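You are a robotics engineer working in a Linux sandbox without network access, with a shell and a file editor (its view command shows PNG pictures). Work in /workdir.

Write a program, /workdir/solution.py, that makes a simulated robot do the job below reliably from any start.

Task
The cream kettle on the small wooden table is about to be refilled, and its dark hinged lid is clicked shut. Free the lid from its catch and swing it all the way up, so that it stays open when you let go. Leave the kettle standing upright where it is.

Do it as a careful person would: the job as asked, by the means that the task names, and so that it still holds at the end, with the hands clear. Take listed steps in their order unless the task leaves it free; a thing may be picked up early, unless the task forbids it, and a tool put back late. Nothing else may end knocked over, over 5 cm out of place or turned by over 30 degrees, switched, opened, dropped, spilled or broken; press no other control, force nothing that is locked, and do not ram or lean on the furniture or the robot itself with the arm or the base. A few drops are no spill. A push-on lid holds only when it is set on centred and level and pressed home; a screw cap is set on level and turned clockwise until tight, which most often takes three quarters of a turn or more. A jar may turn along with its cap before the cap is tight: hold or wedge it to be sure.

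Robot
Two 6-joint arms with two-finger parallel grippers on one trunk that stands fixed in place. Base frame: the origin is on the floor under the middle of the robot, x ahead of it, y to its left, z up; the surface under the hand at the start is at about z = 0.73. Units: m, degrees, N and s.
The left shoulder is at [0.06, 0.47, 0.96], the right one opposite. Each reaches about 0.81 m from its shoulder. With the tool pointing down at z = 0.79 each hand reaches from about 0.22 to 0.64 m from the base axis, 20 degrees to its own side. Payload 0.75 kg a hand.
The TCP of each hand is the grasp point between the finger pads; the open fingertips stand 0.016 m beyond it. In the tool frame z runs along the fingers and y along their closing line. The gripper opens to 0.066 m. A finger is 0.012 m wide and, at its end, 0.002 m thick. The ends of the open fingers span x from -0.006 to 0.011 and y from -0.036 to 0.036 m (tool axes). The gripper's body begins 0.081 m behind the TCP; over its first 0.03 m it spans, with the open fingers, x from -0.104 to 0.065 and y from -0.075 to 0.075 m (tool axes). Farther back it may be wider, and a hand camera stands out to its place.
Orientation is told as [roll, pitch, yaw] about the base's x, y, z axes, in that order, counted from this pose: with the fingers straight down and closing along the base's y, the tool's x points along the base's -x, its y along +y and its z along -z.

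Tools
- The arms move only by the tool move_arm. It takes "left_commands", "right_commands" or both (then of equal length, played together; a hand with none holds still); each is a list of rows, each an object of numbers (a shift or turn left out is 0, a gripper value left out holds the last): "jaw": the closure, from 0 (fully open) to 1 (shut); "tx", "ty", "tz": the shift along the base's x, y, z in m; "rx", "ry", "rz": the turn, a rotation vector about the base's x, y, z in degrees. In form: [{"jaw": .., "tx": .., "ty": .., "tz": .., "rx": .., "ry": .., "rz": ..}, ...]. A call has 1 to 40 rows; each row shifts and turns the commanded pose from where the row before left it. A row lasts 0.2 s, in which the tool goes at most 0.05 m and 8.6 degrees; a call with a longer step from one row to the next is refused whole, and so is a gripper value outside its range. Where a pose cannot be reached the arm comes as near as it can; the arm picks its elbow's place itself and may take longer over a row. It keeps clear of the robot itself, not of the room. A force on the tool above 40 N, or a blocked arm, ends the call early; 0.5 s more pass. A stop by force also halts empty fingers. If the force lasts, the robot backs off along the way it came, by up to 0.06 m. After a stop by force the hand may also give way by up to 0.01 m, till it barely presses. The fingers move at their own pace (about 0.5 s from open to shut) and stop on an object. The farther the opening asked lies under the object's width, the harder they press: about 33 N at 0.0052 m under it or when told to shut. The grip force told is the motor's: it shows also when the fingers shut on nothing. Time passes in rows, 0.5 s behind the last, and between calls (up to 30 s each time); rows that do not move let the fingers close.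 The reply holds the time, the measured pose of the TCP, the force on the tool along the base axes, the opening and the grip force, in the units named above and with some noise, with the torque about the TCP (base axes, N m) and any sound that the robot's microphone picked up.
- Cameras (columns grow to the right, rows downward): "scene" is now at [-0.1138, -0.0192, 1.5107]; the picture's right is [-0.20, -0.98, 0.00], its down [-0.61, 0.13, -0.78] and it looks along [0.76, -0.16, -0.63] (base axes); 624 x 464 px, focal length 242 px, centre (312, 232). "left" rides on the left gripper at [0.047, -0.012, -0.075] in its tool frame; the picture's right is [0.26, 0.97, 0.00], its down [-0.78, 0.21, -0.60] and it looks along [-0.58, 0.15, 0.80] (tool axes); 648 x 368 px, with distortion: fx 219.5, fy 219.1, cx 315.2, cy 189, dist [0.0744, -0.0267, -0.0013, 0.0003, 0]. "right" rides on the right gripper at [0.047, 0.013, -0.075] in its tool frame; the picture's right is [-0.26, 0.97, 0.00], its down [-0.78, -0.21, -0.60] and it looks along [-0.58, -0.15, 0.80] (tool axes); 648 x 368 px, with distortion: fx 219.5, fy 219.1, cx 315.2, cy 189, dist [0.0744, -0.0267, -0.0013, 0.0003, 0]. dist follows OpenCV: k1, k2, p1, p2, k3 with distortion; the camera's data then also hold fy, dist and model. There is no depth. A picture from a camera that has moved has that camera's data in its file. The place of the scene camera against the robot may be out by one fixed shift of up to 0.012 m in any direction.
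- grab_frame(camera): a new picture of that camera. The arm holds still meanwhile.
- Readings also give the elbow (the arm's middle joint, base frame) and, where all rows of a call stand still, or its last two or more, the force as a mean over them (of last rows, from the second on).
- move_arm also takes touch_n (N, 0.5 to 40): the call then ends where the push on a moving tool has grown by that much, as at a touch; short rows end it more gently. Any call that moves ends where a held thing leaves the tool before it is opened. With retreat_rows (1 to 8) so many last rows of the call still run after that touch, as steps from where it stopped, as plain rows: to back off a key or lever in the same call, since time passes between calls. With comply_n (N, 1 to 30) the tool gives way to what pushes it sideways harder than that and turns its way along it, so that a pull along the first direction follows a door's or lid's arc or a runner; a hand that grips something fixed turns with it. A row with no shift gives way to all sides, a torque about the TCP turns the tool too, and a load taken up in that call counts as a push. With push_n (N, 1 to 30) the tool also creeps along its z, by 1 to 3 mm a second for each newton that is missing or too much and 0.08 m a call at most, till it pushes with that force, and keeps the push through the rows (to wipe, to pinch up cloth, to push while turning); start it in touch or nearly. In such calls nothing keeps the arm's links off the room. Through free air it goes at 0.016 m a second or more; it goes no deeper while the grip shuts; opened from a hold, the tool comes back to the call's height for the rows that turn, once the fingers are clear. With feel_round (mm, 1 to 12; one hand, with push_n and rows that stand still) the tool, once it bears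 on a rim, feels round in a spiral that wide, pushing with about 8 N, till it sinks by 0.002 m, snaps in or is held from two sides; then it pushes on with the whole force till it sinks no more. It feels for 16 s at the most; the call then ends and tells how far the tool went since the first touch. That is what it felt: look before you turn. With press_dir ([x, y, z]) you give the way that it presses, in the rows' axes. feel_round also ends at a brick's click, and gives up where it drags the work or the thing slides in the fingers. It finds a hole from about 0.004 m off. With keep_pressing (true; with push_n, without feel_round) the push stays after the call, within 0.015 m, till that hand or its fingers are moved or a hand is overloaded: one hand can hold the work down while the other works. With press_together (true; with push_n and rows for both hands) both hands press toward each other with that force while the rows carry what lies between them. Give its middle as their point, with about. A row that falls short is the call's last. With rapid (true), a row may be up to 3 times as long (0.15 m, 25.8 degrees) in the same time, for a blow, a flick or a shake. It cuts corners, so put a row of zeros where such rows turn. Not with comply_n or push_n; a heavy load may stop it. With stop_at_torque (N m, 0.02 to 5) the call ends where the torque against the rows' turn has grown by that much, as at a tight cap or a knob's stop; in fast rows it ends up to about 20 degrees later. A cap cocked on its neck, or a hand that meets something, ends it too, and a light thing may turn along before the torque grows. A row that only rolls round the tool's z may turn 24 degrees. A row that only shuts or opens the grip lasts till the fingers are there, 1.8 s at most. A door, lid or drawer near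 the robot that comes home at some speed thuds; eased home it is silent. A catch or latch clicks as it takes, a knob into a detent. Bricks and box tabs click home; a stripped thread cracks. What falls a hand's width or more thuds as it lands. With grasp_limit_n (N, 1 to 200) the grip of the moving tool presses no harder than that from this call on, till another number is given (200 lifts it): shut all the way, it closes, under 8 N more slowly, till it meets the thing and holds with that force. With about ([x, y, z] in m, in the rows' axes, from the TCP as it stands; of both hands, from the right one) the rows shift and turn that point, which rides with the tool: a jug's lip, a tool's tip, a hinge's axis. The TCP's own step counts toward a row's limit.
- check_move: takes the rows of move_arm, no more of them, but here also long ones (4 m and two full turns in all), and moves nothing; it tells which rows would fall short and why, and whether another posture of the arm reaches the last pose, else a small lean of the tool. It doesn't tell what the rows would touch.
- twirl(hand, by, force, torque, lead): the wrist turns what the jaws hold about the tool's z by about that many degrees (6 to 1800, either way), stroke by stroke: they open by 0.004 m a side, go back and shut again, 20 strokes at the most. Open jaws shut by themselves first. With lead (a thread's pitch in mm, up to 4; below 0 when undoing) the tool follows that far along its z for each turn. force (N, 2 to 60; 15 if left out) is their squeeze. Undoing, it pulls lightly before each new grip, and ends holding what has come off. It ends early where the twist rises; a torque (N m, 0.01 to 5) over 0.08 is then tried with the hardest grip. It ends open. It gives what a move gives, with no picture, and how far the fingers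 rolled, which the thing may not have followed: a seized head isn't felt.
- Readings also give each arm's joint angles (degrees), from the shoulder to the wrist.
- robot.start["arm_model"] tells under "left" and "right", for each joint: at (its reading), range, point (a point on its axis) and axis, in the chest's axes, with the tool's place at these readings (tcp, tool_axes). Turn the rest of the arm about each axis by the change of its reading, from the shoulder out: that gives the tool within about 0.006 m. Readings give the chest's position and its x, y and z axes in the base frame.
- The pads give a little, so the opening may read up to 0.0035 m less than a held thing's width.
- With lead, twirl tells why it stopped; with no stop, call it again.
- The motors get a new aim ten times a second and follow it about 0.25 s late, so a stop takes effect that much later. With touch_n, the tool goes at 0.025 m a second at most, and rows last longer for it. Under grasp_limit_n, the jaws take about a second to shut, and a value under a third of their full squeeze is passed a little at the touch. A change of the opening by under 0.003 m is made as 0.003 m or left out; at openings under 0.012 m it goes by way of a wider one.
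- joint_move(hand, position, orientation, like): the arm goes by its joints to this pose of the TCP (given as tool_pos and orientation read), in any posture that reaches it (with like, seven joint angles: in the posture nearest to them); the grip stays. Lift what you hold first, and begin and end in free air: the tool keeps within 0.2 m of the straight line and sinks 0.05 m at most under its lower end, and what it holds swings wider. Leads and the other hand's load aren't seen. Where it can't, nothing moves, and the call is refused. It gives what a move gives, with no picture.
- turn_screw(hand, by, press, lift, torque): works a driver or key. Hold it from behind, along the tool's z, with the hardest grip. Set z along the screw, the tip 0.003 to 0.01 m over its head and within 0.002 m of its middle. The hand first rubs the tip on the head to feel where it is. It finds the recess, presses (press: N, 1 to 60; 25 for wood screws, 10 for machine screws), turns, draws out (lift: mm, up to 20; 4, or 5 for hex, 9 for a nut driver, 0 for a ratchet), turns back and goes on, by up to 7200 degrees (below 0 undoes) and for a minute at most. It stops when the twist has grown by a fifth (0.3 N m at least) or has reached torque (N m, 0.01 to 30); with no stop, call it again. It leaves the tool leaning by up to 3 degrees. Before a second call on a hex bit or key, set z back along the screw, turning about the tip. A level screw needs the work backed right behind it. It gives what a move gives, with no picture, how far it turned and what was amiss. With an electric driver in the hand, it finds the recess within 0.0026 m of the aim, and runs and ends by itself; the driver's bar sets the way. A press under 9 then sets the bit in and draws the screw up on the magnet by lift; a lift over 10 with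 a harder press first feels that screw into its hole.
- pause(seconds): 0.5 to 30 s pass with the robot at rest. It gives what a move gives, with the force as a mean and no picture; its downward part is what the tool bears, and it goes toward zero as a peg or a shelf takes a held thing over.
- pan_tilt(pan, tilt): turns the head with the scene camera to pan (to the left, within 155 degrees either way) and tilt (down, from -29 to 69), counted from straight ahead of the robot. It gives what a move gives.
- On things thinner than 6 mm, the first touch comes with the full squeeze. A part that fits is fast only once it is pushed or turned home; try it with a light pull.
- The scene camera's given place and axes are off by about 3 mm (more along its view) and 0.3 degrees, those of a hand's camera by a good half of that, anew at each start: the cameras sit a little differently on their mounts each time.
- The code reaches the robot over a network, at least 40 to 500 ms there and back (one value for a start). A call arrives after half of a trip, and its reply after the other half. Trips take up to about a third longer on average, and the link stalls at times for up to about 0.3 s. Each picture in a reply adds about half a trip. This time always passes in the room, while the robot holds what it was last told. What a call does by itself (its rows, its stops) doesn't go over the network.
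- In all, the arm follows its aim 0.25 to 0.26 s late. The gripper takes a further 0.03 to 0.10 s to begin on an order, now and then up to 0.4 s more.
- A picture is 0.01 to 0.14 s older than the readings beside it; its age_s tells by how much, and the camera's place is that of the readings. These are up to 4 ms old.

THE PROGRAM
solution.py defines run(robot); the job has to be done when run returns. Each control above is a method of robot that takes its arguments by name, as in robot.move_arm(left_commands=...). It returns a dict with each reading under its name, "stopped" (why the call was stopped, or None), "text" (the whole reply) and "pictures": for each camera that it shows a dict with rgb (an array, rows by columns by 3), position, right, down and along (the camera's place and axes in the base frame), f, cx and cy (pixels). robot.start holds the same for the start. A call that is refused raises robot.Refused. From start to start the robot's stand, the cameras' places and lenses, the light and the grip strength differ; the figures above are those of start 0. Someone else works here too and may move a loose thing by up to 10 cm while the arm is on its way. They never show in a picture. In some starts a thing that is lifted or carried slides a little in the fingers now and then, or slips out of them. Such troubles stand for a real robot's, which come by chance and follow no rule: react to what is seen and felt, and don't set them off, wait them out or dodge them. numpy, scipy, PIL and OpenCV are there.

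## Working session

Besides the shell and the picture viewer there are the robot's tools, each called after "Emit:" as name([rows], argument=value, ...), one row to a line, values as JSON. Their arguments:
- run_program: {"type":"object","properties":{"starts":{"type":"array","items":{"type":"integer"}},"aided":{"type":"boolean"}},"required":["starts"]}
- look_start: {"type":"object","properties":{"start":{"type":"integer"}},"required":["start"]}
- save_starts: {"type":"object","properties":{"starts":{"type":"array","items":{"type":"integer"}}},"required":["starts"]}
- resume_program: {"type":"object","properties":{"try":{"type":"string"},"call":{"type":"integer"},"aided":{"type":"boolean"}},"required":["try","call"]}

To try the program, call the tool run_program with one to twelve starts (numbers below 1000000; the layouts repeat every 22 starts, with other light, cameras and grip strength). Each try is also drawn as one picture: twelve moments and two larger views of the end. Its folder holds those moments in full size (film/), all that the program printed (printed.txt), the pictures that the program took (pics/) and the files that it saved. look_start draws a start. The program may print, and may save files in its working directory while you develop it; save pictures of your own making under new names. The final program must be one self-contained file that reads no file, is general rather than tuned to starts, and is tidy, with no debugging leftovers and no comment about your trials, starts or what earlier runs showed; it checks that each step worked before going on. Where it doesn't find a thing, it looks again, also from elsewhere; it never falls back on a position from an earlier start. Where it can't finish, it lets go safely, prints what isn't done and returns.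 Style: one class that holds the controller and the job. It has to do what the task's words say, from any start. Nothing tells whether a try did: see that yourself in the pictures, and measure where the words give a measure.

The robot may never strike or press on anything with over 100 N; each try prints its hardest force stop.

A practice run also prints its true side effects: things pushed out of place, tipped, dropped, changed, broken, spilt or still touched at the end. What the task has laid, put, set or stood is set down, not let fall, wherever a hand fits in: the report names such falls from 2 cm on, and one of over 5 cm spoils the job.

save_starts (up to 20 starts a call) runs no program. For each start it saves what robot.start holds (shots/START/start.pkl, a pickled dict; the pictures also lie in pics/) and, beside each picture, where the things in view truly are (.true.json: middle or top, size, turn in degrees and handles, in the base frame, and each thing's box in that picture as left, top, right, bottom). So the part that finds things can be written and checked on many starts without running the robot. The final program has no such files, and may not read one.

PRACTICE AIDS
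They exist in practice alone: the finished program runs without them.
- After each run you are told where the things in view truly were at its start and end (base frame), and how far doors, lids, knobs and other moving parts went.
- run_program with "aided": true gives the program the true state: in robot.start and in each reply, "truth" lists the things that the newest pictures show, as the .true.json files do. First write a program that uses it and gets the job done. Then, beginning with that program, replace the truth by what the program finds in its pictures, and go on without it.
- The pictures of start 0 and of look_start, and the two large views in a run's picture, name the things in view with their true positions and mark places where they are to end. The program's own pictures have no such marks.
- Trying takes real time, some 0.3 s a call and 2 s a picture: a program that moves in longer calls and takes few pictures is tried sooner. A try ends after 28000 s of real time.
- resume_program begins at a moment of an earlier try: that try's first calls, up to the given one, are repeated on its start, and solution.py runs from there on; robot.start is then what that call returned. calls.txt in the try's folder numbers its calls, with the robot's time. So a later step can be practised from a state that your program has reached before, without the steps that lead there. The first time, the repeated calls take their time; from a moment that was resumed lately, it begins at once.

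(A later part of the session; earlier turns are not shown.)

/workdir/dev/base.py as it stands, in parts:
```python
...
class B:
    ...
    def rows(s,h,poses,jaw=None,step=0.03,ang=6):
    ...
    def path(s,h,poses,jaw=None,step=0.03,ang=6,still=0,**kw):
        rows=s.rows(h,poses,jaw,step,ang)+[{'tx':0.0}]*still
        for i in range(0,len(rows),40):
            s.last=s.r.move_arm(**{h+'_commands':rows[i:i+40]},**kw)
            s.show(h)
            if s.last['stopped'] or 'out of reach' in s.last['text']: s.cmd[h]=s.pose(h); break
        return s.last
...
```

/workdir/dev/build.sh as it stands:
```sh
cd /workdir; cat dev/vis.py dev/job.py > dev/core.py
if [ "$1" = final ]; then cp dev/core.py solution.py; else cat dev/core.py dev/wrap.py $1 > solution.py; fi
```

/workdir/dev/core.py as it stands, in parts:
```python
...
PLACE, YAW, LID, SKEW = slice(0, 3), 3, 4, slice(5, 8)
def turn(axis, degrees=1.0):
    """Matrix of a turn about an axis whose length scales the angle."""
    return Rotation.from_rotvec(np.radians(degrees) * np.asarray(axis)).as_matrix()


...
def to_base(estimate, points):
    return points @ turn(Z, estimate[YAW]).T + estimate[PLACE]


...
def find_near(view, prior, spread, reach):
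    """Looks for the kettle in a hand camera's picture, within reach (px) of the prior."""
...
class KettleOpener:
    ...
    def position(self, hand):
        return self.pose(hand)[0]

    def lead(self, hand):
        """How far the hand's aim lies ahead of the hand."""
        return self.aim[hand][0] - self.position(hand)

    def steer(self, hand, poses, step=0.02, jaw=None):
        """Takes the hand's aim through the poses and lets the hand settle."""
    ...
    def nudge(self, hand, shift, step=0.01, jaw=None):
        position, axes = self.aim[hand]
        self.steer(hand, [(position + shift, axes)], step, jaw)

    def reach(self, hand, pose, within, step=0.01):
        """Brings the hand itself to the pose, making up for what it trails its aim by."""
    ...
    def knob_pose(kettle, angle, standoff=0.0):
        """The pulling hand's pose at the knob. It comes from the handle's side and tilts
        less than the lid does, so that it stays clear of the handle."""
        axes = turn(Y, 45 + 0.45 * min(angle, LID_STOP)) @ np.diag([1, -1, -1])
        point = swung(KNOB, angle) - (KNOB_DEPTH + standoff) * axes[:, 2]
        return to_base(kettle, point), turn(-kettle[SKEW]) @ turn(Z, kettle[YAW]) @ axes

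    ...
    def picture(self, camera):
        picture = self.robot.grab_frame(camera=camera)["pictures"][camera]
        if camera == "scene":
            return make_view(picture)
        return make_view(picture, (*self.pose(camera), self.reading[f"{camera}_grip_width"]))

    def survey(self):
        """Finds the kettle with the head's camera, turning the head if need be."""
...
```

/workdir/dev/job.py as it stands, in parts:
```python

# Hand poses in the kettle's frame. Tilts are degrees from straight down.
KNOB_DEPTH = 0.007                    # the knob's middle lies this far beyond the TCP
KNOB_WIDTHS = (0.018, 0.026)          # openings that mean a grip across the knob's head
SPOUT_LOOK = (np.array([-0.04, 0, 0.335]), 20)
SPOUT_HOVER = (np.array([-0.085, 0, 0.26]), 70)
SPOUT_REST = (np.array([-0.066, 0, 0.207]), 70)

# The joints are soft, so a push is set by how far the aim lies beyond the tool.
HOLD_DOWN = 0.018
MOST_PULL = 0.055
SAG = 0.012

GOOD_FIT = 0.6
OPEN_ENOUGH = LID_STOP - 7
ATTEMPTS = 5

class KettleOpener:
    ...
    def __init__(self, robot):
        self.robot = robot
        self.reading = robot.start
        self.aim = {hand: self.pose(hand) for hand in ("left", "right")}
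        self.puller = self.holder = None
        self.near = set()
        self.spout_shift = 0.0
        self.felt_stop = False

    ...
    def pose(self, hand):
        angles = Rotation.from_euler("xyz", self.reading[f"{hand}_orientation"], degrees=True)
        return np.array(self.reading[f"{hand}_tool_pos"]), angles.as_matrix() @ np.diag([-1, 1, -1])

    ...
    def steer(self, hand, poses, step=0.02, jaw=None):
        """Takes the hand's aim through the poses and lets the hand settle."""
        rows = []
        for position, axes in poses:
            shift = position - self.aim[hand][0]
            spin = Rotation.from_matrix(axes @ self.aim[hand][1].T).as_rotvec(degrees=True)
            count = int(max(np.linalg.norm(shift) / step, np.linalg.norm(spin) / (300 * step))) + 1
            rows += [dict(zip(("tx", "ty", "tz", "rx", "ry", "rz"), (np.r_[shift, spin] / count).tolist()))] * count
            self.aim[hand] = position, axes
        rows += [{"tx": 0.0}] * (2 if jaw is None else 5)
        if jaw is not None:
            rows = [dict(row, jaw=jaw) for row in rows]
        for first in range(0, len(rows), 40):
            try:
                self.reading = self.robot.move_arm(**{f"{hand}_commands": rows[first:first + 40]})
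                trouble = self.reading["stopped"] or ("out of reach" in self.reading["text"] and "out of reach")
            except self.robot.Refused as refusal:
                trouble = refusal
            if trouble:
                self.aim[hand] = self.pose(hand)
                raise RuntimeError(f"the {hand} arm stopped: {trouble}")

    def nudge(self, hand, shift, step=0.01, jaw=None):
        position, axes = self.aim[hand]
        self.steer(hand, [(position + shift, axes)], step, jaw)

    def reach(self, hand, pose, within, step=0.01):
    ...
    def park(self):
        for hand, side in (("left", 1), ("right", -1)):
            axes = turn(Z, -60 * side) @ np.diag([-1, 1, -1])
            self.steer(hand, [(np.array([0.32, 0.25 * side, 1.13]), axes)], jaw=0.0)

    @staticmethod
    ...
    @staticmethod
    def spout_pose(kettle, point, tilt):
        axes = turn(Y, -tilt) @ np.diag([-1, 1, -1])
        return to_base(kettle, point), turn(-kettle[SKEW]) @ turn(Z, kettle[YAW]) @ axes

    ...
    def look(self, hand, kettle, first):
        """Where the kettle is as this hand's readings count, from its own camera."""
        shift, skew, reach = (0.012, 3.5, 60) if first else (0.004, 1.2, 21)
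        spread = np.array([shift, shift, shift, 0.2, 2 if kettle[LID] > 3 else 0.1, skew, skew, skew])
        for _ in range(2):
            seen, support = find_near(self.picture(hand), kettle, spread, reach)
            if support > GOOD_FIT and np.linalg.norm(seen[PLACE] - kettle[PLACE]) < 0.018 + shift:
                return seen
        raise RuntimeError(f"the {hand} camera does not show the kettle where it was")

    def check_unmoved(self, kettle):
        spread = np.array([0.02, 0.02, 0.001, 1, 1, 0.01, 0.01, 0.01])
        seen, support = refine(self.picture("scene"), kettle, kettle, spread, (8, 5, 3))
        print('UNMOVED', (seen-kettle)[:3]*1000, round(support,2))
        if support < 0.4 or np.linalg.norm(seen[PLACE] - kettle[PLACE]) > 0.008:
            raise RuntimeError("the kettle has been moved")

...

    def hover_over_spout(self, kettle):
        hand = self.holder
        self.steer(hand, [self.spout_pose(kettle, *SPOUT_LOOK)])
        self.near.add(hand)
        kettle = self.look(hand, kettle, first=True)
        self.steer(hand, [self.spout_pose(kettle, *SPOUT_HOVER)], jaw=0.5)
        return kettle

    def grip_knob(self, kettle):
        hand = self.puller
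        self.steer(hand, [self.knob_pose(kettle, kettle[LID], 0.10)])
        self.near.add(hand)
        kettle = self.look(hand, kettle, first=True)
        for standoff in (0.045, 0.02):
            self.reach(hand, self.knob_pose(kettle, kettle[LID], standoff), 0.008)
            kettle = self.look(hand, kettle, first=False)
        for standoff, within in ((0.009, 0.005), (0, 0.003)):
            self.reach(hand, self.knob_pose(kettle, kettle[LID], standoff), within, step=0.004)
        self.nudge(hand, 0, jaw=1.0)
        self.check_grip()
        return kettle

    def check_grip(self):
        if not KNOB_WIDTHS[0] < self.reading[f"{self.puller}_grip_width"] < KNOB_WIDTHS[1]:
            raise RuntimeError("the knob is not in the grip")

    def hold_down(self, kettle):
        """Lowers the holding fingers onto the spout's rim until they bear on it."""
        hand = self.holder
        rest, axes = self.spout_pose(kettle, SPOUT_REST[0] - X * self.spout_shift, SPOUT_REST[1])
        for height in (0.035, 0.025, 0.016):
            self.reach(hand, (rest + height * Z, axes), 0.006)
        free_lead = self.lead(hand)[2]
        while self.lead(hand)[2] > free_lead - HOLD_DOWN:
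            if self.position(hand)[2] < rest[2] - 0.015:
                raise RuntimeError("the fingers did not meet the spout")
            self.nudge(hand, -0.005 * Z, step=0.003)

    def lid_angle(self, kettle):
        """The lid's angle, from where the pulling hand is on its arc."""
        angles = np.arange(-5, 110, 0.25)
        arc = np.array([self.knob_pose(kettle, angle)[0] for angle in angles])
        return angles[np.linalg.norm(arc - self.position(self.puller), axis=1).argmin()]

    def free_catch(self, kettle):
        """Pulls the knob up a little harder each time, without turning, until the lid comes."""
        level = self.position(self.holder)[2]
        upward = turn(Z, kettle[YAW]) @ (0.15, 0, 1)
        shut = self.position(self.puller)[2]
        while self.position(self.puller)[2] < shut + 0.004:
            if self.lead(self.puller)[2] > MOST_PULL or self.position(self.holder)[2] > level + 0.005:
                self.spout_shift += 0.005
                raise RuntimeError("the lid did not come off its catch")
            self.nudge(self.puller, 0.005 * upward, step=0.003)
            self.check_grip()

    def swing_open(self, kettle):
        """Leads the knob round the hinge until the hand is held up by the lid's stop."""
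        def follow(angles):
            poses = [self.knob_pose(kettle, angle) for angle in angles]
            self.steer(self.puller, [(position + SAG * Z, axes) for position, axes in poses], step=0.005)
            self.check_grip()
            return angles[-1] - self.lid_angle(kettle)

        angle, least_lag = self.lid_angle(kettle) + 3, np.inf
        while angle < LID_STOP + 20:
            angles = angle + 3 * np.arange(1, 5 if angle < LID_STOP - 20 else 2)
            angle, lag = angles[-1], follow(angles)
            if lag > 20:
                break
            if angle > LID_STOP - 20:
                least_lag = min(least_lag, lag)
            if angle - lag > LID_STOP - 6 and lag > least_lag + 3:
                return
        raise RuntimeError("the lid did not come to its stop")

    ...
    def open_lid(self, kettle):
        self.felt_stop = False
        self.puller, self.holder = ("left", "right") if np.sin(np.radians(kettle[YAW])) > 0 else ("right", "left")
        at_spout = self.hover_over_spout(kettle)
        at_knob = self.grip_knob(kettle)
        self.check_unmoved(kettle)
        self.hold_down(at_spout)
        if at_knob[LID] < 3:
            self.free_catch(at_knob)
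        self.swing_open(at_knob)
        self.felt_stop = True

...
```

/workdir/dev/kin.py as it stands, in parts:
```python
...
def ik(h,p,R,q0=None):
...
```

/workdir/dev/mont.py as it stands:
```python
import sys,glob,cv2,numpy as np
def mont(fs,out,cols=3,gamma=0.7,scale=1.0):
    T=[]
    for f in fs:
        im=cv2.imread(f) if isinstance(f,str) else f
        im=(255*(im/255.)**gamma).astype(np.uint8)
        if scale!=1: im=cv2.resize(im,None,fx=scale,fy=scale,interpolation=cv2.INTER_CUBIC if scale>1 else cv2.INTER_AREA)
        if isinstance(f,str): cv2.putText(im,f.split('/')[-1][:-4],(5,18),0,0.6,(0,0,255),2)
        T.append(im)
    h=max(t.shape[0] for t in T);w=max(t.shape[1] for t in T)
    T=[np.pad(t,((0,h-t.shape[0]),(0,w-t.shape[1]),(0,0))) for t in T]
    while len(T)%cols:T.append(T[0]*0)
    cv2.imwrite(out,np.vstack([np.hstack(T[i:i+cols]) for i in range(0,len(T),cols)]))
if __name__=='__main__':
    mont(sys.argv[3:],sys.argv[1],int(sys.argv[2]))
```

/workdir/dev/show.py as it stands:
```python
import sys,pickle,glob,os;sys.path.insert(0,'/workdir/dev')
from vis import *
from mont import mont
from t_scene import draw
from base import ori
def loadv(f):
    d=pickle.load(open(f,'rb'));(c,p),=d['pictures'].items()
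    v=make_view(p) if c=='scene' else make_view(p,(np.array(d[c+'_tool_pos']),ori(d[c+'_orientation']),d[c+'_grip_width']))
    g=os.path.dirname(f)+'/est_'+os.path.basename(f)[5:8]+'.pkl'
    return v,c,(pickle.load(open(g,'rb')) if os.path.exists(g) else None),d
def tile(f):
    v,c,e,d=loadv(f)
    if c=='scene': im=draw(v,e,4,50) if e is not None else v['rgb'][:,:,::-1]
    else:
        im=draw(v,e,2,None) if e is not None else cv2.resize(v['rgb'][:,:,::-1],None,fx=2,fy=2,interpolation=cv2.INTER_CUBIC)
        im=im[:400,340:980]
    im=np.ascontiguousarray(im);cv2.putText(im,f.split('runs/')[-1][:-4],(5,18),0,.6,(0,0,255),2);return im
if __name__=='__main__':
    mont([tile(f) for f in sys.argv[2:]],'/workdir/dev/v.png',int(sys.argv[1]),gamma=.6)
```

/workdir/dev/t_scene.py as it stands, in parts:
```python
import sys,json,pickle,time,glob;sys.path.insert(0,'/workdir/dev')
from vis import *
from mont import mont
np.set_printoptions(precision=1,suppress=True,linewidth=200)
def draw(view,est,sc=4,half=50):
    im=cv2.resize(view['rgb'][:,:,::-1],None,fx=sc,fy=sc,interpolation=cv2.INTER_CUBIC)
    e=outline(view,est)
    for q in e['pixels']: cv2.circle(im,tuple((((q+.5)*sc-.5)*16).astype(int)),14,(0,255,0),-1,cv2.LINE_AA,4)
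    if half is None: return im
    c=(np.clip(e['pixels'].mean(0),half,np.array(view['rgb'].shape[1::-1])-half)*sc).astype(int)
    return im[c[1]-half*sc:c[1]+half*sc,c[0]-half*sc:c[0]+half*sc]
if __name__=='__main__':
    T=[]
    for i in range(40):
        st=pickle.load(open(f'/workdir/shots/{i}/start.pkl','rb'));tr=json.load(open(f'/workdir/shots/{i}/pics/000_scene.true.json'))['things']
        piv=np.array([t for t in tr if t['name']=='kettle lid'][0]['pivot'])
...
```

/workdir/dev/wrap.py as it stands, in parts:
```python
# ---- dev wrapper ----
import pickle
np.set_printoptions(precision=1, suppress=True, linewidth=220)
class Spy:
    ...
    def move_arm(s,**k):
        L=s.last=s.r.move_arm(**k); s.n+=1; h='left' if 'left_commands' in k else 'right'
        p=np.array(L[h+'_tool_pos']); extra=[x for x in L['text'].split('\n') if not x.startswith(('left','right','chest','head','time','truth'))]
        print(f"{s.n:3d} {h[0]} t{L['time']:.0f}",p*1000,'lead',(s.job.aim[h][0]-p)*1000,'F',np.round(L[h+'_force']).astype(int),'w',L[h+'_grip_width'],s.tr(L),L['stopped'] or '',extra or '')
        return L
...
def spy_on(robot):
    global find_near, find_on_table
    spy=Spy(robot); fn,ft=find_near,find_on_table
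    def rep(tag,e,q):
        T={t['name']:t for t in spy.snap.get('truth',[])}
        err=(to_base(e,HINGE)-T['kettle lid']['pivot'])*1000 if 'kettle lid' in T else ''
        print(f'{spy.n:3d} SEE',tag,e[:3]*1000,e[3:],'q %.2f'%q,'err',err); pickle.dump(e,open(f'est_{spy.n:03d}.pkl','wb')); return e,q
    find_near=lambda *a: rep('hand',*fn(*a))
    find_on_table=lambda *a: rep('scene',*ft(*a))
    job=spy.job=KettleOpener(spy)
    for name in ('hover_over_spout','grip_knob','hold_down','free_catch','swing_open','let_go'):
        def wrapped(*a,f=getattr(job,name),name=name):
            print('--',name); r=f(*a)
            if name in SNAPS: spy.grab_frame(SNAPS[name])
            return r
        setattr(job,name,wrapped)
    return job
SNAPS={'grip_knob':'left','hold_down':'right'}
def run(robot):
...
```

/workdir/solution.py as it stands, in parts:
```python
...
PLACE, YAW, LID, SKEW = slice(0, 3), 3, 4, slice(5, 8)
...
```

```bash
cd /workdir && cat > dev/t_reach2.py <<'EOF'
import sys;sys.path.insert(0,'/workdir/dev')
from core import *
import kin
np.set_printoptions(precision=0,suppress=True,linewidth=200)
K=KettleOpener
def chain(h,poses,verbose=False):
    q=None;worst=0;minw=999;p0,R0=poses[0]
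    for p,R in poses:
        w=Rotation.from_matrix(R@R0.T).as_rotvec()
        for s in np.linspace(0,1,6)[1:]:
            q,e=kin.ik(h,p0+(p-p0)*s,Rotation.from_rotvec(w*s).as_matrix()@R0,q);worst=max(worst,e);minw=min(minw,abs(q[5]))
        if verbose: print(h,q)
        p0,R0=p,R
    return worst,minw
D=np.diag([-1.,1,-1])
def sp(k,u,z,t=70): return to_base(k,np.array([u,0,z])),turn(Z,k[3])@turn(Y,-t)@np.diag([1,-1,-1])
for x in(.24,.29,.339,.389,.44,.49):
  out=[]
  for y in(-.135,-.085,-.035,.015,.065,.115):
    k=np.array([x,y,.73,90,0,0,0,0.]);v=(x,y)==(.389,-.035)
    pl=(np.array([.32,.25,1.13]),D);pr=(np.array([.32,-.25,1.13]),D)
    L=chain('left',[(np.array([.273,.1,1.11]),D),pl,K.knob_pose(k,0,.1),K.knob_pose(k,0),K.knob_pose(k,40),K.knob_pose(k,90),K.knob_pose(k,85,.08),pl],v)
    R=chain('right',[(np.array([.273,-.1,1.11]),D),pr,sp(k,-.12,.3),sp(k,-.066,.18),sp(k,-.13,.28),pr],v)
    out.append('L%3.0f/%2.0f R%3.0f/%2.0f'%(*L,*R))
  print(x,' | '.join(out),flush=True)
EOF
python3 dev/t_reach2.py
sed -i '/r=robot.check_move/d' dev/wrap.py
cat > dev/x_flip.py <<'EOF'

def run(robot):
    job=spy_on(robot); s=job.robot
    D=np.diag([-1.,1,-1])
    for hand,side in (('left',1),('right',-1)): job.steer(hand,[(np.array([.32,.25*side,1.13]),D)])
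    k=job.survey()
    def sp(k,u,z,t=70): return to_base(k,np.array([u,0,z])),turn(-k[SKEW])@turn(Z,k[3])@turn(Y,-t)@np.diag([1,-1,-1])
    job.steer('right',[sp(k,-.12,.30)])
    k,q=find_near(job.picture('right'),k,np.array([.012,.012,.012,.2,.1,3.5,3.5,3.5]),60)
    for u,z in ((-.11,.265),(-.085,.24),(-.07,.228)):
        job.reach('right',sp(k,u,z),.008)
        k,q=find_near(job.picture('right'),k,np.array([.004,.004,.004,.2,.1,1.2,1.2,1.2]),21)
    job.nudge('right',0,jaw=.5)
    job.picture('right')
    job.reach('right',sp(k,-.066,.222),.006)
    free=job.lead('right')[2]
    while job.lead('right')[2]>free-.018 and job.position('right')[2]>k[2]+.18:
        job.nudge('right',-.005*Z,step=.003); print('   local',(job.position('right')-k[:3])@turn(Z,k[3])*1000)
    job.picture('right'); job.picture('scene')
EOF
sh dev/build.sh dev/x_flip.py
```

```text
0.24 L  0/22 R  0/62 | L  0/23 R  0/55 | L  0/25 R  0/48 | L  0/27 R  0/42 | L  0/29 R  0/37 | L  0/32 R  0/32
0.29 L  0/27 R  0/64 | L  0/29 R  0/58 | L  0/31 R  0/53 | L  0/32 R  0/47 | L  0/35 R  0/42 | L  0/38 R  0/37
0.339 L  0/31 R  0/65 | L  0/34 R  0/60 | L  0/36 R  0/55 | L  0/38 R  0/50 | L  0/40 R  0/45 | L  0/42 R  0/40
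left [ 60.  15.   0.  60.   0. 105.  60.]
left [ 40.  -2.   0.  79.   0. 103.  40.]
left [ 43.  19.   0.  82.  41.  53. -65.]
left [ 49.  32.   0.  74.  41.  45. -64.]
left [ 43.  23.   0.  91.  76.  43. -97.]
left [  33.   20.    0.  108.  106.   59. -131.]
left [  24.   14.    0.  116.   99.   67. -130.]
left [ 40.  -2.   0.  79.   0. 103.  40.]
right [ 60.  15.   0.  60.   0. 105.  60.]
right [ 40.  -2.   0.  79.   0. 103.  40.]
right [ 21.   7.   0. 114.  82.  62.  65.]
right [ 29.  25.   0. 115.  99.  56.  43.]
right [ 20.   8.   0. 116.  83.  63.  60.]
right [ 40.  -2.   0.  79.   0. 103.  40.]
0.389 L  0/34 R  0/66 | L  0/36 R  0/61 | L  0/40 R  0/56 | L  0/43 R  0/52 | L  0/45 R  0/47 | L  0/47 R  0/43
0.44 L 12/36 R  0/67 | L  0/39 R  0/63 | L  0/42 R  0/58 | L  0/46 R  0/54 | L  0/50 R  0/49 | L  0/52 R  0/45
0.49 L 35/39 R  0/69 | L  9/41 R  0/65 | L  0/44 R  0/60 | L  0/48 R  0/56 | L  0/51 R  0/52 | L  0/56 R  0/48
```

Emit:
run_program(starts=[6,7,5], aided=true)

```text
start 6: the program ran to its end; ended at 37 s after 24 calls; force stops 0; side effects: kettle is still touched; picture: runs/011_start6/film.png
truly, at the start (base frame, m): kettle lid middle [0.389, -0.032, 0.929], turned to -0.0 degrees (shut 0.0, open 82.0); kettle middle [0.389, -0.004, 0.828], turned 90.0 degrees
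truly, at the end (base frame, m): kettle lid middle [0.389, -0.032, 0.929], turned to -0.0 degrees (shut 0.0, open 82.0); kettle middle [0.389, -0.004, 0.828], turned 90.0 degrees
truly, parts that move: kettle lid turns from 0 (shut) to 82 (open) degrees: -0 at the start, -0 to -0 on the way, -0 at the end; kettle switch turns from 0 (shut) to 14 (open) degrees: -0 at the start, -0 to -0 on the way, -0 at the end
9 1126.8] lead [-3.5 -4.1  3.2] F [12 12  9] w 0.066  | lid -0.0 k [0.389, -0.004, 0.828] 90.0 0  
  3 SEE scene [392.9 -34.8 726.5] [88.7  0.8 -0.   0.  -0. ] q 0.89 err [ 5.3 -0.8 -3.5]
  4 r t12 [ 389.8 -158.3 1033.7] lead [ 0.3  3.6 -7.2] F [ 2 -1  6] w 0.066  | lid -0.0 k [0.389, -0.004, 0.828] 90.0 0  
  5 SEE hand [423.5 -49.2 747.6] [88.7 -0.  -5.9 -4.1  0.7] q 0.83 err [ 35.9 -15.2  17.6]
  6 r t15 [ 416.2 -158.  1007.1] lead [ 5.2  2.4 -1.8] F [-15  -4   1] w 0.066  | lid -0.0 k [0.389, -0.004, 0.828] 90.0 0  
  7 SEE hand [427.  -48.  746.7] [88.7 -0.1 -5.2 -3.9  1. ] q 0.80 err [ 39.3 -14.1  16.7]
  8 r t18 [ 426.5 -135.2  986.4] lead [ 3.7  4.6 -1.5] F [-12  -7   2] w 0.066  | lid -0.0 k [0.389, -0.004, 0.828] 90.0 0  
  9 SEE hand [424.6 -47.2 745.8] [88.7 -0.1 -4.9 -4.2  1.5] q 0.78 err [ 37.  -13.2  15.8]
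 10 r t20 [ 423.3 -117.9  974.8] lead [ 3.4  5.3 -2.4] F [-11  -8   4] w 0.066  | lid -0.0 k [0.389, -0.004, 0.828] 90.0 0  
 11 SEE hand [420.1 -46.2 745.4] [88.6 -0.2 -4.4 -4.3  3.8] q 0.80 err [ 32.6 -12.3  15.4]
 12 r t23 [ 423.6 -116.7  974.7] lead [ 3.1  4.1 -2.3] F [-10  -5   2] w 0.033  | lid -0.0 k [0.389, -0.004, 0.828] 90.0 0  
 14 r t24 [ 422.1 -111.7  965.2] lead [-0.5  3.6 -0.1] F [7 2 1] w 0.033  | lid -0.0 k [0.389, -0.004, 0.828] 90.0 0  
 15 r t26 [ 421.6 -111.3  964.7] lead [-0.   3.2 -4.6] F [5 1 5] w 0.033  | lid -0.0 k [0.389, -0.004, 0.828] 90.0 0  
   local [-65.   -3.1 219.3]
 16 r t27 [ 421.4 -111.4  961.8] lead [ 0.2  3.3 -6.7] F [2 0 5] w 0.033  | lid -0.0 k [0.389, -0.004, 0.828] 90.0 0  
   local [-65.1  -2.9 216.4]
 17 r t29 [ 421.1 -111.4  955.8] lead [ 0.5  3.3 -5.7] F [2 2 5] w 0.033  | lid -0.0 k [0.389, -0.004, 0.828] 90.0 0  
   local [-65.1  -2.6 210.4]
 18 r t30 [ 421.2 -111.6  950.5] lead [ 0.4  3.5 -5.4] F [1 1 5] w 0.033  | lid -0.0 k [0.389, -0.004, 0.828] 90.0 0  
   local [-65.3  -2.7 205.1]
 19 r t32 [ 421.7 -111.   948.7] lead [-0.1  2.9 -8.6] F [-4 -2  9] w 0.033  | lid -0.0 k [0.389, -0.004, 0.828] 90.0 0  
   local [-64.7  -3.2 203.3]
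 20 r t33 [ 422.5 -110.9  948.2] lead [ -0.9   2.8 -13.1] F [-2 -2 10] w 0.033  | lid -0.0 k [0.389, -0.004, 0.828] 90.0 0  
   local [-64.6  -4.  202.8]
 21 r t35 [ 423.  -111.   947.9] lead [ -1.4   2.9 -17.8] F [-1 -3 13] w 0.0337  | lid -0.0 k [0.389, -0.004, 0.828] 90.0 0  
   local [-64.7  -4.5 202.5]
 22 r t36 [ 423.4 -111.1  947.9] lead [ -1.8   3.  -22.8] F [-2 -6 17] w 0.0337  | lid -0.0 k [0.389, -0.004, 0.828] 90.0 0  
   local [-64.8  -4.9 202.5]

start 7: the program ran to its end; ended at 39 s after 24 calls; force stops 0; side effects: kettle is still touched; picture: runs/011_start7/film.png
truly, at the start (base frame, m): kettle lid middle [0.339, 0.018, 0.929], turned to -0.0 degrees (shut 0.0, open 82.0); kettle middle [0.339, 0.046, 0.828], turned 90.0 degrees; kettle switch middle [0.436, 0.07, 0.752], turned to -0.0 degrees (shut 0.0, open 14.0)
truly, at the end (base frame, m): kettle lid middle [0.339, 0.018, 0.929], turned to -0.0 degrees (shut 0.0, open 82.0); kettle middle [0.339, 0.046, 0.828], turned 90.0 degrees; kettle switch middle [0.436, 0.071, 0.752], turned to 0.0 degrees (shut 0.0, open 14.0)
truly, parts that move: kettle lid turns from 0 (shut) to 82 (open) degrees: -0 at the start, -0 to -0 on the way, -0 at the end; kettle switch turns from 0 (shut) to 14 (open) degrees: -0 at the start, -0 to -0 on the way, 0 at the end
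 | lid -0.0 k [0.339, 0.046, 0.828] 90.0 0  
  2 r t5 [ 324.5 -249.8 1127.9] lead [-4.5 -0.2  2.1] F [14 12  7] w 0.0661  | lid -0.0 k [0.339, 0.046, 0.828] 90.0 0  
  3 SEE scene [336.9  12.6 724.2] [89.2  0.7 -0.  -0.   0. ] q 0.87 err [-1.2 -3.4 -5.8]
  4 r t12 [ 335.8 -109.7 1031.9] lead [-0.7  2.3 -7.7] F [3 0 6] w 0.0661  | lid -0.0 k [0.339, 0.046, 0.828] 90.0 0  
  5 SEE hand [334.   19.7 727.7] [89.2 -0.   0.8 -0.6 -2.9] q 0.90 err [-4.1  3.7 -2.3]
  6 r t15 [328.5 -91.8 989.4] lead [ 3.2  3.8 -4.4] F [-5 -5  4] w 0.0661  | lid -0.0 k [0.339, 0.046, 0.828] 90.0 0  
  7 SEE hand [332.9  20.5 729.3] [89.1 -0.1  0.7 -0.6 -2.5] q 0.87 err [-5.2  4.5 -0.7]
  8 r t18 [331.2 -65.8 968.4] lead [ 3.7  5.2 -3.5] F [-8 -9  2] w 0.0661  | lid -0.0 k [0.339, 0.046, 0.828] 90.0 0  
  9 SEE hand [332.5  22.1 730. ] [89.1 -0.1  0.7 -0.4 -2.2] q 0.86 err [-5.6  6.1  0. ]
 10 r t21 [331.5 -47.7 955.7] lead [ 3.6  5.  -1.2] F [-10  -9   3] w 0.0661  | lid -0.0 k [0.339, 0.046, 0.828] 90.0 0  
 11 SEE hand [333.   23.1 730.2] [89.1 -0.1  0.9 -0.4 -2.3] q 0.80 err [-5.1  7.1  0.2]
 12 r t24 [332.8 -46.7 956.4] lead [ 2.3  4.  -1.9] F [-4 -4  1] w 0.033  | lid -0.0 k [0.339, 0.046, 0.828] 90.0 0  
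 14 r t25 [331.  -44.2 953.6] lead [ 3.3  5.4 -3.3] F [-6 -8  4] w 0.033  | lid -0.0 k [0.339, 0.046, 0.828] 90.0 0  
 15 r t27 [331.1 -42.1 949.3] lead [ 3.2  3.3 -4. ] F [-5 -6  4] w 0.033  | lid -0.0 k [0.339, 0.046, 0.828] 90.0 0  
   local [-65.3   0.9 219.1]
 16 r t28 [332.6 -41.9 945.1] lead [ 1.7  3.1 -4.8] F [-1 -1  6] w 0.033  | lid -0.0 k [0.339, 0.046, 0.828] 90.0 0  
   local [-65.   -0.6 214.9]
 17 r t30 [333.2 -41.5 941.1] lead [ 1.1  2.7 -5.8] F [0 0 6] w 0.033  | lid -0.0 k [0.339, 0.046, 0.828] 90.0 0  
   local [-64.6  -1.2 210.9]
 18 r t32 [333.5 -41.1 935.3] lead [ 0.8  2.3 -5. ] F [0 0 6] w 0.033  | lid -0.0 k [0.339, 0.046, 0.828] 90.0 0  
   local [-64.2  -1.5 205.1]
 19 r t33 [334.1 -40.3 934.7] lead [ 0.2  1.5 -9.4] F [0 2 9] w 0.033  | lid -0.0 k [0.339, 0.046, 0.828] 90.0 0  
   local [-63.4  -2.1 204.5]
 20 r t35 [334.4 -39.9 934.6] lead [ -0.1   1.1 -14.3] F [ 2  1 11] w 0.0328  | lid -0.0 k [0.339, 0.046, 0.828] 90.0 0  
   local [-63.   -2.4 204.4]
 21 r t36 [334.5 -39.9 934.6] lead [ -0.2   1.1 -19.3] F [-1 -5 17] w 0.033  | lid -0.0 k [0.339, 0.046, 0.828] 90.0 0  
   local [-63.   -2.5 204.4]
 22 r t38 [334.7 -39.9 934.8] lead [ -0.4   1.1 -24.5] F [-2 -6 20] w 0.0333  | lid -0.0 k [0.339, 0.046, 0.828] 90.0 0  
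   local [-63.   -2.7 204.6]

start 5: the program ran to its end; ended at 40 s after 24 calls; force stops 0; side effects: kettle is still touched; picture: runs/011_start5/film.png
truly, at the start (base frame, m): kettle lid middle [0.339, -0.032, 0.929], turned to -0.0 degrees (shut 0.0, open 82.0); kettle middle [0.339, -0.004, 0.828], turned 90.0 degrees; kettle switch middle [0.436, 0.02, 0.752], turned to -0.0 degrees (shut 0.0, open 14.0)
truly, at the end (base frame, m): kettle lid middle [0.339, -0.032, 0.929], turned to -0.0 degrees (shut 0.0, open 82.0); kettle middle [0.339, -0.004, 0.828], turned 90.0 degrees; kettle switch middle [0.436, 0.021, 0.752], turned to 0.0 degrees (shut 0.0, open 14.0)
truly, parts that move: kettle lid turns from 0 (shut) to 82 (open) degrees: -0 at the start, -0 to -0 on the way, -0 at the end; kettle switch turns from 0 (shut) to 14 (open) degrees: -0 at the start, -0 to -0 on the way, 0 at the end
 lid -0.0 k [0.339, -0.004, 0.828] 90.0 0  
  2 r t5 [ 321.7 -246.9 1127. ] lead [-1.7 -3.1  3. ] F [12 11  8] w 0.066  | lid -0.0 k [0.339, -0.004, 0.828] 90.0 0  
  3 SEE scene [329.9 -39.6 732.3] [89.7 -0.9 -0.   0.   0. ] q 0.89 err [-8.7 -5.6  2.3]
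  4 r t12 [ 331.  -158.3 1028.6] lead [-1.7 -1.3  3.7] F [13  3 -2] w 0.066  | lid -0.0 k [0.339, -0.004, 0.828] 90.0 0  
  5 SEE hand [327.1 -24.5 721.5] [89.7 -0.   3.1  2.6 -6.4] q 0.93 err [-11.5   9.5  -8.5]
  6 r t16 [ 320.7 -137.3  993. ] lead [ 4.2  1.6 -2.7] F [-9 -7  1] w 0.066  | lid -0.0 k [0.339, -0.004, 0.828] 90.0 0  
  7 r t17 [ 326.2 -134.   986.2] lead [ 4.6  1.1 -2.4] F [-9 -8  2] w 0.066  | lid -0.0 k [0.339, -0.004, 0.828] 90.0 0  
  8 SEE hand [326.7 -25.4 722.3] [89.7 -0.   2.6  2.5 -7.1] q 0.92 err [-12.    8.6  -7.7]
  9 r t20 [ 326.  -111.9  963.3] lead [ 4.9  2.6 -3.4] F [-8 -8  3] w 0.066  | lid -0.0 k [0.339, -0.004, 0.828] 90.0 0  
 10 SEE hand [322.3 -25.3 723.3] [89.7 -0.1  2.3  2.6 -5. ] q 0.87 err [-16.3   8.7  -6.7]
 11 r t22 [325.3 -93.1 953.6] lead [ 1.5  0.3 -5.7] F [ 2 -1  6] w 0.066  | lid -0.0 k [0.339, -0.004, 0.828] 90.0 0  
 12 SEE hand [322.  -24.8 723.4] [89.7 -0.1  1.8  2.8 -4.9] q 0.85 err [-16.7   9.2  -6.6]
 13 r t25 [324.7 -93.3 952.5] lead [ 2.1  0.5 -4.6] F [ 1 -2  4] w 0.033  | lid -0.0 k [0.339, -0.004, 0.828] 90.0 0  
 15 r t27 [322.8 -91.3 946.7] lead [ 0.9  1.  -6. ] F [ 3 -1  5] w 0.033  | lid -0.0 k [0.339, -0.004, 0.828] 90.0 0  
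 16 r t29 [323.1 -91.3 941.2] lead [ 0.6  1.  -5.5] F [2 2 4] w 0.033  | lid -0.0 k [0.339, -0.004, 0.828] 90.0 0  
   local [-66.5  -1.5 217.8]
 17 r t30 [323.9 -91.2 936.5] lead [-0.2  0.9 -5.8] F [1 0 5] w 0.033  | lid -0.0 k [0.339, -0.004, 0.828] 90.0 0  
   local [-66.4  -2.3 213.1]
 18 r t32 [324.3 -90.9 931.9] lead [-0.6  0.6 -6.2] F [2 1 6] w 0.033  | lid -0.0 k [0.339, -0.004, 0.828] 90.0 0  
   local [-66.1  -2.7 208.5]
 19 r t34 [324.7 -90.2 930. ] lead [-1.  -0.1 -9.3] F [ 1 -1  8] w 0.033  | lid -0.0 k [0.339, -0.004, 0.828] 90.0 0  
   local [-65.4  -3.1 206.6]
 20 r t35 [325.3 -89.4 929.9] lead [ -1.6  -0.9 -14.2] F [ 1  1 11] w 0.033  | lid -0.0 k [0.339, -0.004, 0.828] 90.0 0  
   local [-64.6  -3.7 206.5]
 21 r t37 [326.1 -89.  929.8] lead [ -2.4  -1.3 -19.1] F [ 0 -4 18] w 0.0326  | lid -0.0 k [0.339, -0.004, 0.828] 90.0 0  
   local [-64.2  -4.5 206.4]
 22 r t39 [326.2 -88.9 929.9] lead [ -2.5  -1.4 -24.2] F [-4 -8 22] w 0.033  | lid -0.0 k [0.339, -0.004, 0.828] 90.0 0  
   local [-64.1  -4.6 206.5]
```

```bash
cd /workdir && sed -i 's/im=im\[:400,340:980\]/im=cv2.resize(im[:560,260:1060],None,fx=.6,fy=.6,interpolation=cv2.INTER_AREA)/' dev/show.py && python3 dev/show.py 4 $(for s in 6 7 5; do ls runs/011_start$s/snap*right.pkl | sed -n '1p;3p;4p;6p'; done)
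```

```text
(no output)
```

View /workdir/dev/v.png

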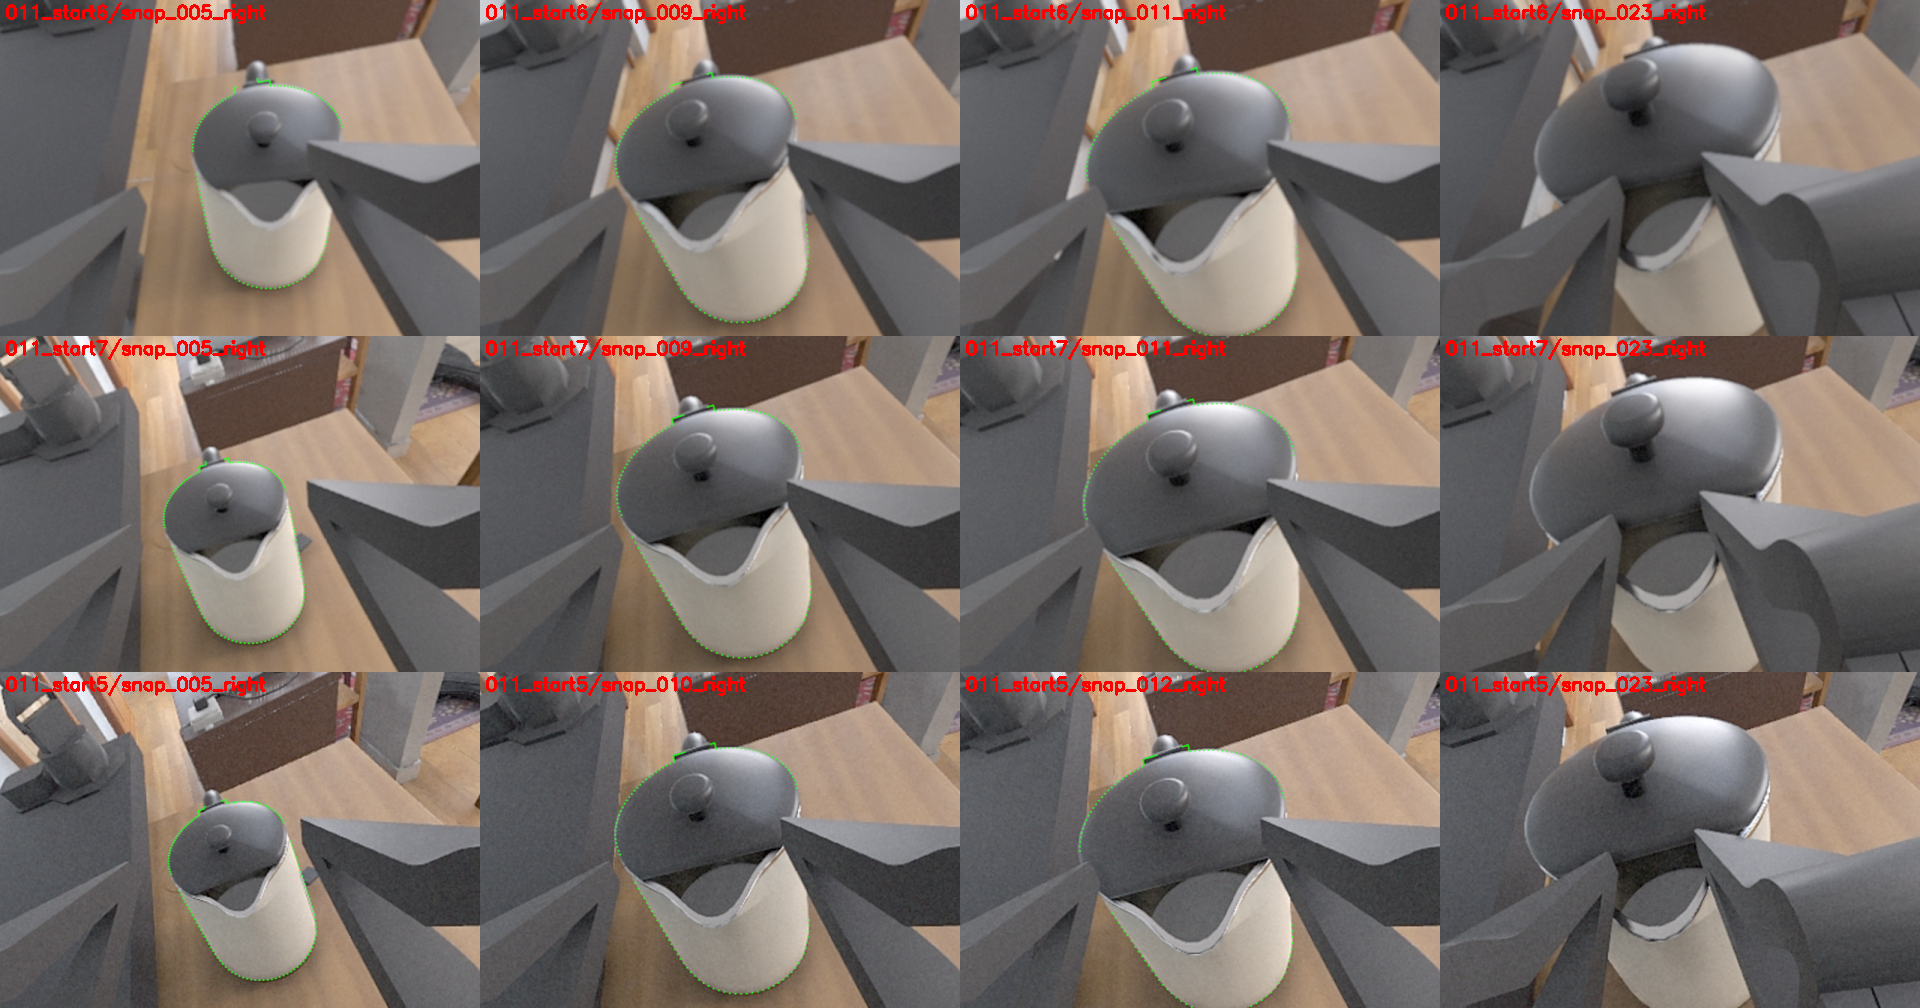

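```bash
cd /workdir && cp dev/job.py dev/job_v1.py && python3 - <<'EOF'
import re
s=open('dev/job.py').read()
def rep(a,b):
    global s
    assert s.count(a)==1,a
    s=s.replace(a,b)
rep(s[s.index('# Hand poses'):s.index('GOOD_FIT =')],'''KNOB_DEPTH = 0.007                    # the knob's middle lies this far beyond the TCP
KNOB_WIDTHS = (0.018, 0.026)          # openings that mean a grip across the knob's head

# The holding hand's TCP in the kettle's frame: where it looks from, and where
# its half-shut fingers lie on the spout's rim, short of the lid.
SPOUT_LOOKS = np.array([(-0.12, 0, 0.30), (-0.10, 0, 0.265), (-0.078, 0, 0.238)])
SPOUT_REST = np.array([-0.067, 0, 0.205])

# The joints are soft, so a push is set by how far the aim lies beyond the tool.
HOLD_DOWN = 0.016
MOST_PULL = 0.065
SAG = 0.012

''')
rep('''        self.aim = {hand: self.pose(hand) for hand in ("left", "right")}
        self.puller = self.holder = None
        self.near = set()
        self.spout_shift = 0.0
''','''        self.aim = {hand: self.pose(hand) for hand in HANDS}
        self.puller = self.holder = self.hold_level = None
        self.near = set()
''')
rep('''GOOD_FIT = 0.6''','''HANDS = ("left", "right")
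TOOL_DOWN = np.diag([-1, 1, -1])
GOOD_FIT = 0.6''')
rep('angles.as_matrix() @ np.diag([-1, 1, -1])','angles.as_matrix() @ TOOL_DOWN')
rep('''            try:
                self.reading = self.robot.move_arm(**{f"{hand}_commands": rows[first:first + 40]})
                trouble = self.reading["stopped"] or ("out of reach" in self.reading["text"] and "out of reach")
            except self.robot.Refused as refusal:
                trouble = refusal
            if trouble:
                self.aim[hand] = self.pose(hand)
                raise RuntimeError(f"the {hand} arm stopped: {trouble}")
''','''            try:
                self.reading = self.robot.move_arm(**{f"{hand}_commands": rows[first:first + 40]})
            except self.robot.Refused as refusal:
                self.aim[hand] = self.pose(hand)
                raise RuntimeError(f"a move was refused: {refusal}") from refusal
            if self.reading["stopped"]:
                self.aim = {hand: self.pose(hand) for hand in HANDS}
                raise RuntimeError(f"a move ended early: {self.reading['stopped']}")
            if "out of reach" in self.reading["text"]:
                self.aim[hand] = self.pose(hand)
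                raise RuntimeError(f"the {hand} hand cannot reach its place")
''')
rep('''        for hand, side in (("left", 1), ("right", -1)):
            axes = turn(Z, -60 * side) @ np.diag([-1, 1, -1])
            self.steer(hand, [(np.array([0.32, 0.25 * side, 1.13]), axes)], jaw=0.0)
''','''        for hand, side in zip(HANDS, (1, -1)):
            self.steer(hand, [(np.array([0.32, 0.25 * side, 1.13]), TOOL_DOWN)], jaw=0.0)
''')
rep('''    def spout_pose(kettle, point, tilt):
        axes = turn(Y, -tilt) @ np.diag([-1, 1, -1])
''','''    def spout_pose(kettle, point):
        """The holding hand's pose: nearly level, facing the spout, with its camera on top."""
        axes = turn(Y, -70) @ np.diag([1, -1, -1])
''')
rep('''        shift, skew, reach = (0.012, 3.5, 60) if first else (0.004, 1.2, 21)''','''        shift, skew, reach = (0.014, 3.5, 75) if first else (0.004, 1.2, 21)''')
rep('< 0.018 + shift:','< 5 * shift:')
rep('''        print('UNMOVED', (seen-kettle)[:3]*1000, round(support,2))\n''','')
rep(s[s.index('    def hover_over_spout'):s.index('    def grip_knob')],'''    def approach_spout(self, kettle):
        hand = self.holder
        self.steer(hand, [self.spout_pose(kettle, SPOUT_LOOKS[0])])
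        self.near.add(hand)
        kettle = self.look(hand, kettle, first=True)
        for point in SPOUT_LOOKS[1:]:
            self.reach(hand, self.spout_pose(kettle, point), 0.008)
            kettle = self.look(hand, kettle, first=False)
        return kettle

    def hold_down(self, kettle):
        """Lowers the holding fingers onto the spout's rim until they bear on it."""
        hand = self.holder
        rest, axes = self.spout_pose(kettle, SPOUT_REST)
        self.nudge(hand, 0, jaw=0.5)
        for height in (0.024, 0.015):
            self.reach(hand, (rest + height * Z, axes), 0.006, step=0.004)
        slack = self.lead(hand)[2]
        while self.lead(hand)[2] > slack - HOLD_DOWN and self.position(hand)[2] > rest[2] - 0.01:
            self.nudge(hand, -0.005 * Z, step=0.003)
        self.hold_level = rest[2]
        self.check_hold()

    def check_hold(self):
        if abs(self.position(self.holder)[2] - self.hold_level) > 0.008:
            raise RuntimeError("the holding fingers do not lie on the spout")

''')
rep(s[s.index('''    def hold_down(self, kettle):
        """Lowers the holding fingers onto the spout's rim until they bear on it."""
        hand = self.holder
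        rest, axes = self.spout_pose(kettle, SPOUT_REST[0]'''):s.index('    def lid_angle')],'')
rep(s[s.index('    def free_catch'):s.index('    def swing_open')],'''    def free_catch(self):
        """Pulls the knob up a little harder each time, without turning, until the lid comes."""
        hand = self.puller
        shut, slack = self.position(hand)[2], self.lead(hand)[2]
        while self.position(hand)[2] < shut + 0.008:
            if self.lead(hand)[2] > slack + MOST_PULL:
                raise RuntimeError("the lid did not come off its catch")
            self.nudge(hand, 0.005 * Z, step=0.003)
            self.check_grip()
            self.check_hold()

''')
rep('''        self.puller, self.holder = ("left", "right") if np.sin(np.radians(kettle[YAW])) > 0 else ("right", "left")
        at_spout = self.hover_over_spout(kettle)
        at_knob = self.grip_knob(kettle)
        self.check_unmoved(kettle)
        self.hold_down(at_spout)
        if at_knob[LID] < 3:
            self.free_catch(at_knob)
''','''        self.puller, self.holder = HANDS if np.sin(np.radians(kettle[YAW])) > 0 else HANDS[::-1]
        at_spout = self.approach_spout(kettle)
        self.check_unmoved(kettle)
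        self.hold_down(at_spout)
        at_knob = self.grip_knob(kettle)
        if at_knob[LID] < 3:
            self.free_catch()
''')
open('dev/job.py','w').write(s)

w=open('dev/wrap.py').read()
w=w.replace("'hover_over_spout'","'approach_spout'")
w=w.replace("import pickle\n","import pickle,builtins\nLOG=open('log.txt','w')\ndef log(*a): builtins.print(*a,file=LOG,flush=True)\ndef print(*a): log(*a); builtins.print(*a)\n")
w=w.replace('print(f"{s.n:3d} {h[0]}','log(f"{s.n:3d} {h[0]}').replace("print(f'{spy.n:3d} SEE'","log(f'{spy.n:3d} SEE'").replace("print('--',name); r=f(*a)","log('--',name); r=f(*a)\n            if name=='hold_down': log('   rest miss %.1f'%(1000*(job.position(job.holder)[2]-job.hold_level)))")
w=w.replace("    return job\n","""    la=job.lid_angle
    def lid_angle(k):
        a=la(k); log('   felt angle',a); return a
    job.lid_angle=lid_angle
    return job
""")
open('dev/wrap.py','w').write(w)
EOF
sh dev/build.sh && python3 -c "import ast;ast.parse(open('/workdir/solution.py').read())"
```

```text
(no output)
```

Emit:
run_program(starts=[6,7,8,3], aided=true)

```text
start 6: the program ran to its end; ended at 108 s after 58 calls; force stops 0; side effects: none; picture: runs/012_start6/film.png
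truly, at the start (base frame, m): kettle lid middle [0.389, -0.032, 0.929], turned to -0.0 degrees (shut 0.0, open 82.0); kettle middle [0.389, -0.004, 0.828], turned 90.0 degrees
truly, at the end (base frame, m): kettle lid middle [0.391, 0.02, 0.986], turned to 81.9 degrees (shut 0.0, open 82.0); kettle middle [0.391, -0.002, 0.828], turned 89.0 degrees
truly, parts that move: kettle lid turns from 0 (shut) to 82 (open) degrees: -0 at the start, -0 to 82 on the way, 81.9 at the end; kettle switch turns from 0 (shut) to 14 (open) degrees: -0 at the start, -0 to -0 on the way, 0 at the end
Done: the lid stands open at about 78 degrees.

start 7: the program ran to its end; ended at 113 s after 58 calls; force stops 0; side effects: none; picture: runs/012_start7/film.png
truly, at the start (base frame, m): kettle lid middle [0.339, 0.018, 0.929], turned to -0.0 degrees (shut 0.0, open 82.0); kettle middle [0.339, 0.046, 0.828], turned 90.0 degrees; kettle switch middle [0.436, 0.07, 0.752], turned to -0.0 degrees (shut 0.0, open 14.0)
truly, at the end (base frame, m): kettle lid middle [0.34, 0.071, 0.986], turned to 81.8 degrees (shut 0.0, open 82.0); kettle middle [0.34, 0.049, 0.828], turned 90.0 degrees
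truly, parts that move: kettle lid turns from 0 (shut) to 82 (open) degrees: -0 at the start, -0 to 82 on the way, 81.8 at the end; kettle switch turns from 0 (shut) to 14 (open) degrees: -0 at the start, -0 to -0 on the way, 0 at the end
Done: the lid stands open at about 78 degrees.

start 8: the program ran to its end; ended at 123 s after 57 calls; force stops 0; side effects: none; picture: runs/012_start8/film.png
truly, at the start (base frame, m): kettle lid middle [0.339, -0.032, 0.929], turned to -0.0 degrees (shut 0.0, open 82.0); kettle middle [0.339, -0.004, 0.828], turned 90.0 degrees; kettle switch middle [0.436, 0.02, 0.752], turned to -0.0 degrees (shut 0.0, open 14.0)
truly, at the end (base frame, m): kettle lid middle [0.341, 0.019, 0.986], turned to 81.8 degrees (shut 0.0, open 82.0); kettle middle [0.342, -0.002, 0.828], turned 89.0 degrees
truly, parts that move: kettle lid turns from 0 (shut) to 82 (open) degrees: -0 at the start, -0 to 82 on the way, 81.8 at the end; kettle switch turns from 0 (shut) to 14 (open) degrees: -0 at the start, -0 to -0 on the way, 0 at the end
Done: the lid stands open at about 79 degrees.

start 3: the program ran to its end; ended at 98 s after 57 calls; force stops 0; side effects: none; picture: runs/012_start3/film.png
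truly, at the start (base frame, m): kettle lid middle [0.389, -0.032, 0.929], turned to -0.0 degrees (shut 0.0, open 82.0); kettle middle [0.389, -0.004, 0.828], turned 90.0 degrees
truly, at the end (base frame, m): kettle lid middle [0.389, 0.019, 0.986], turned to 81.8 degrees (shut 0.0, open 82.0); kettle middle [0.39, -0.003, 0.828], turned 90.0 degrees
truly, parts that move: kettle lid turns from 0 (shut) to 82 (open) degrees: -0 at the start, -0 to 82 on the way, 81.8 at the end; kettle switch turns from 0 (shut) to 14 (open) degrees: -0 at the start, -0 to -0 on the way, -0 at the end
Done: the lid stands open at about 80 degrees.
```

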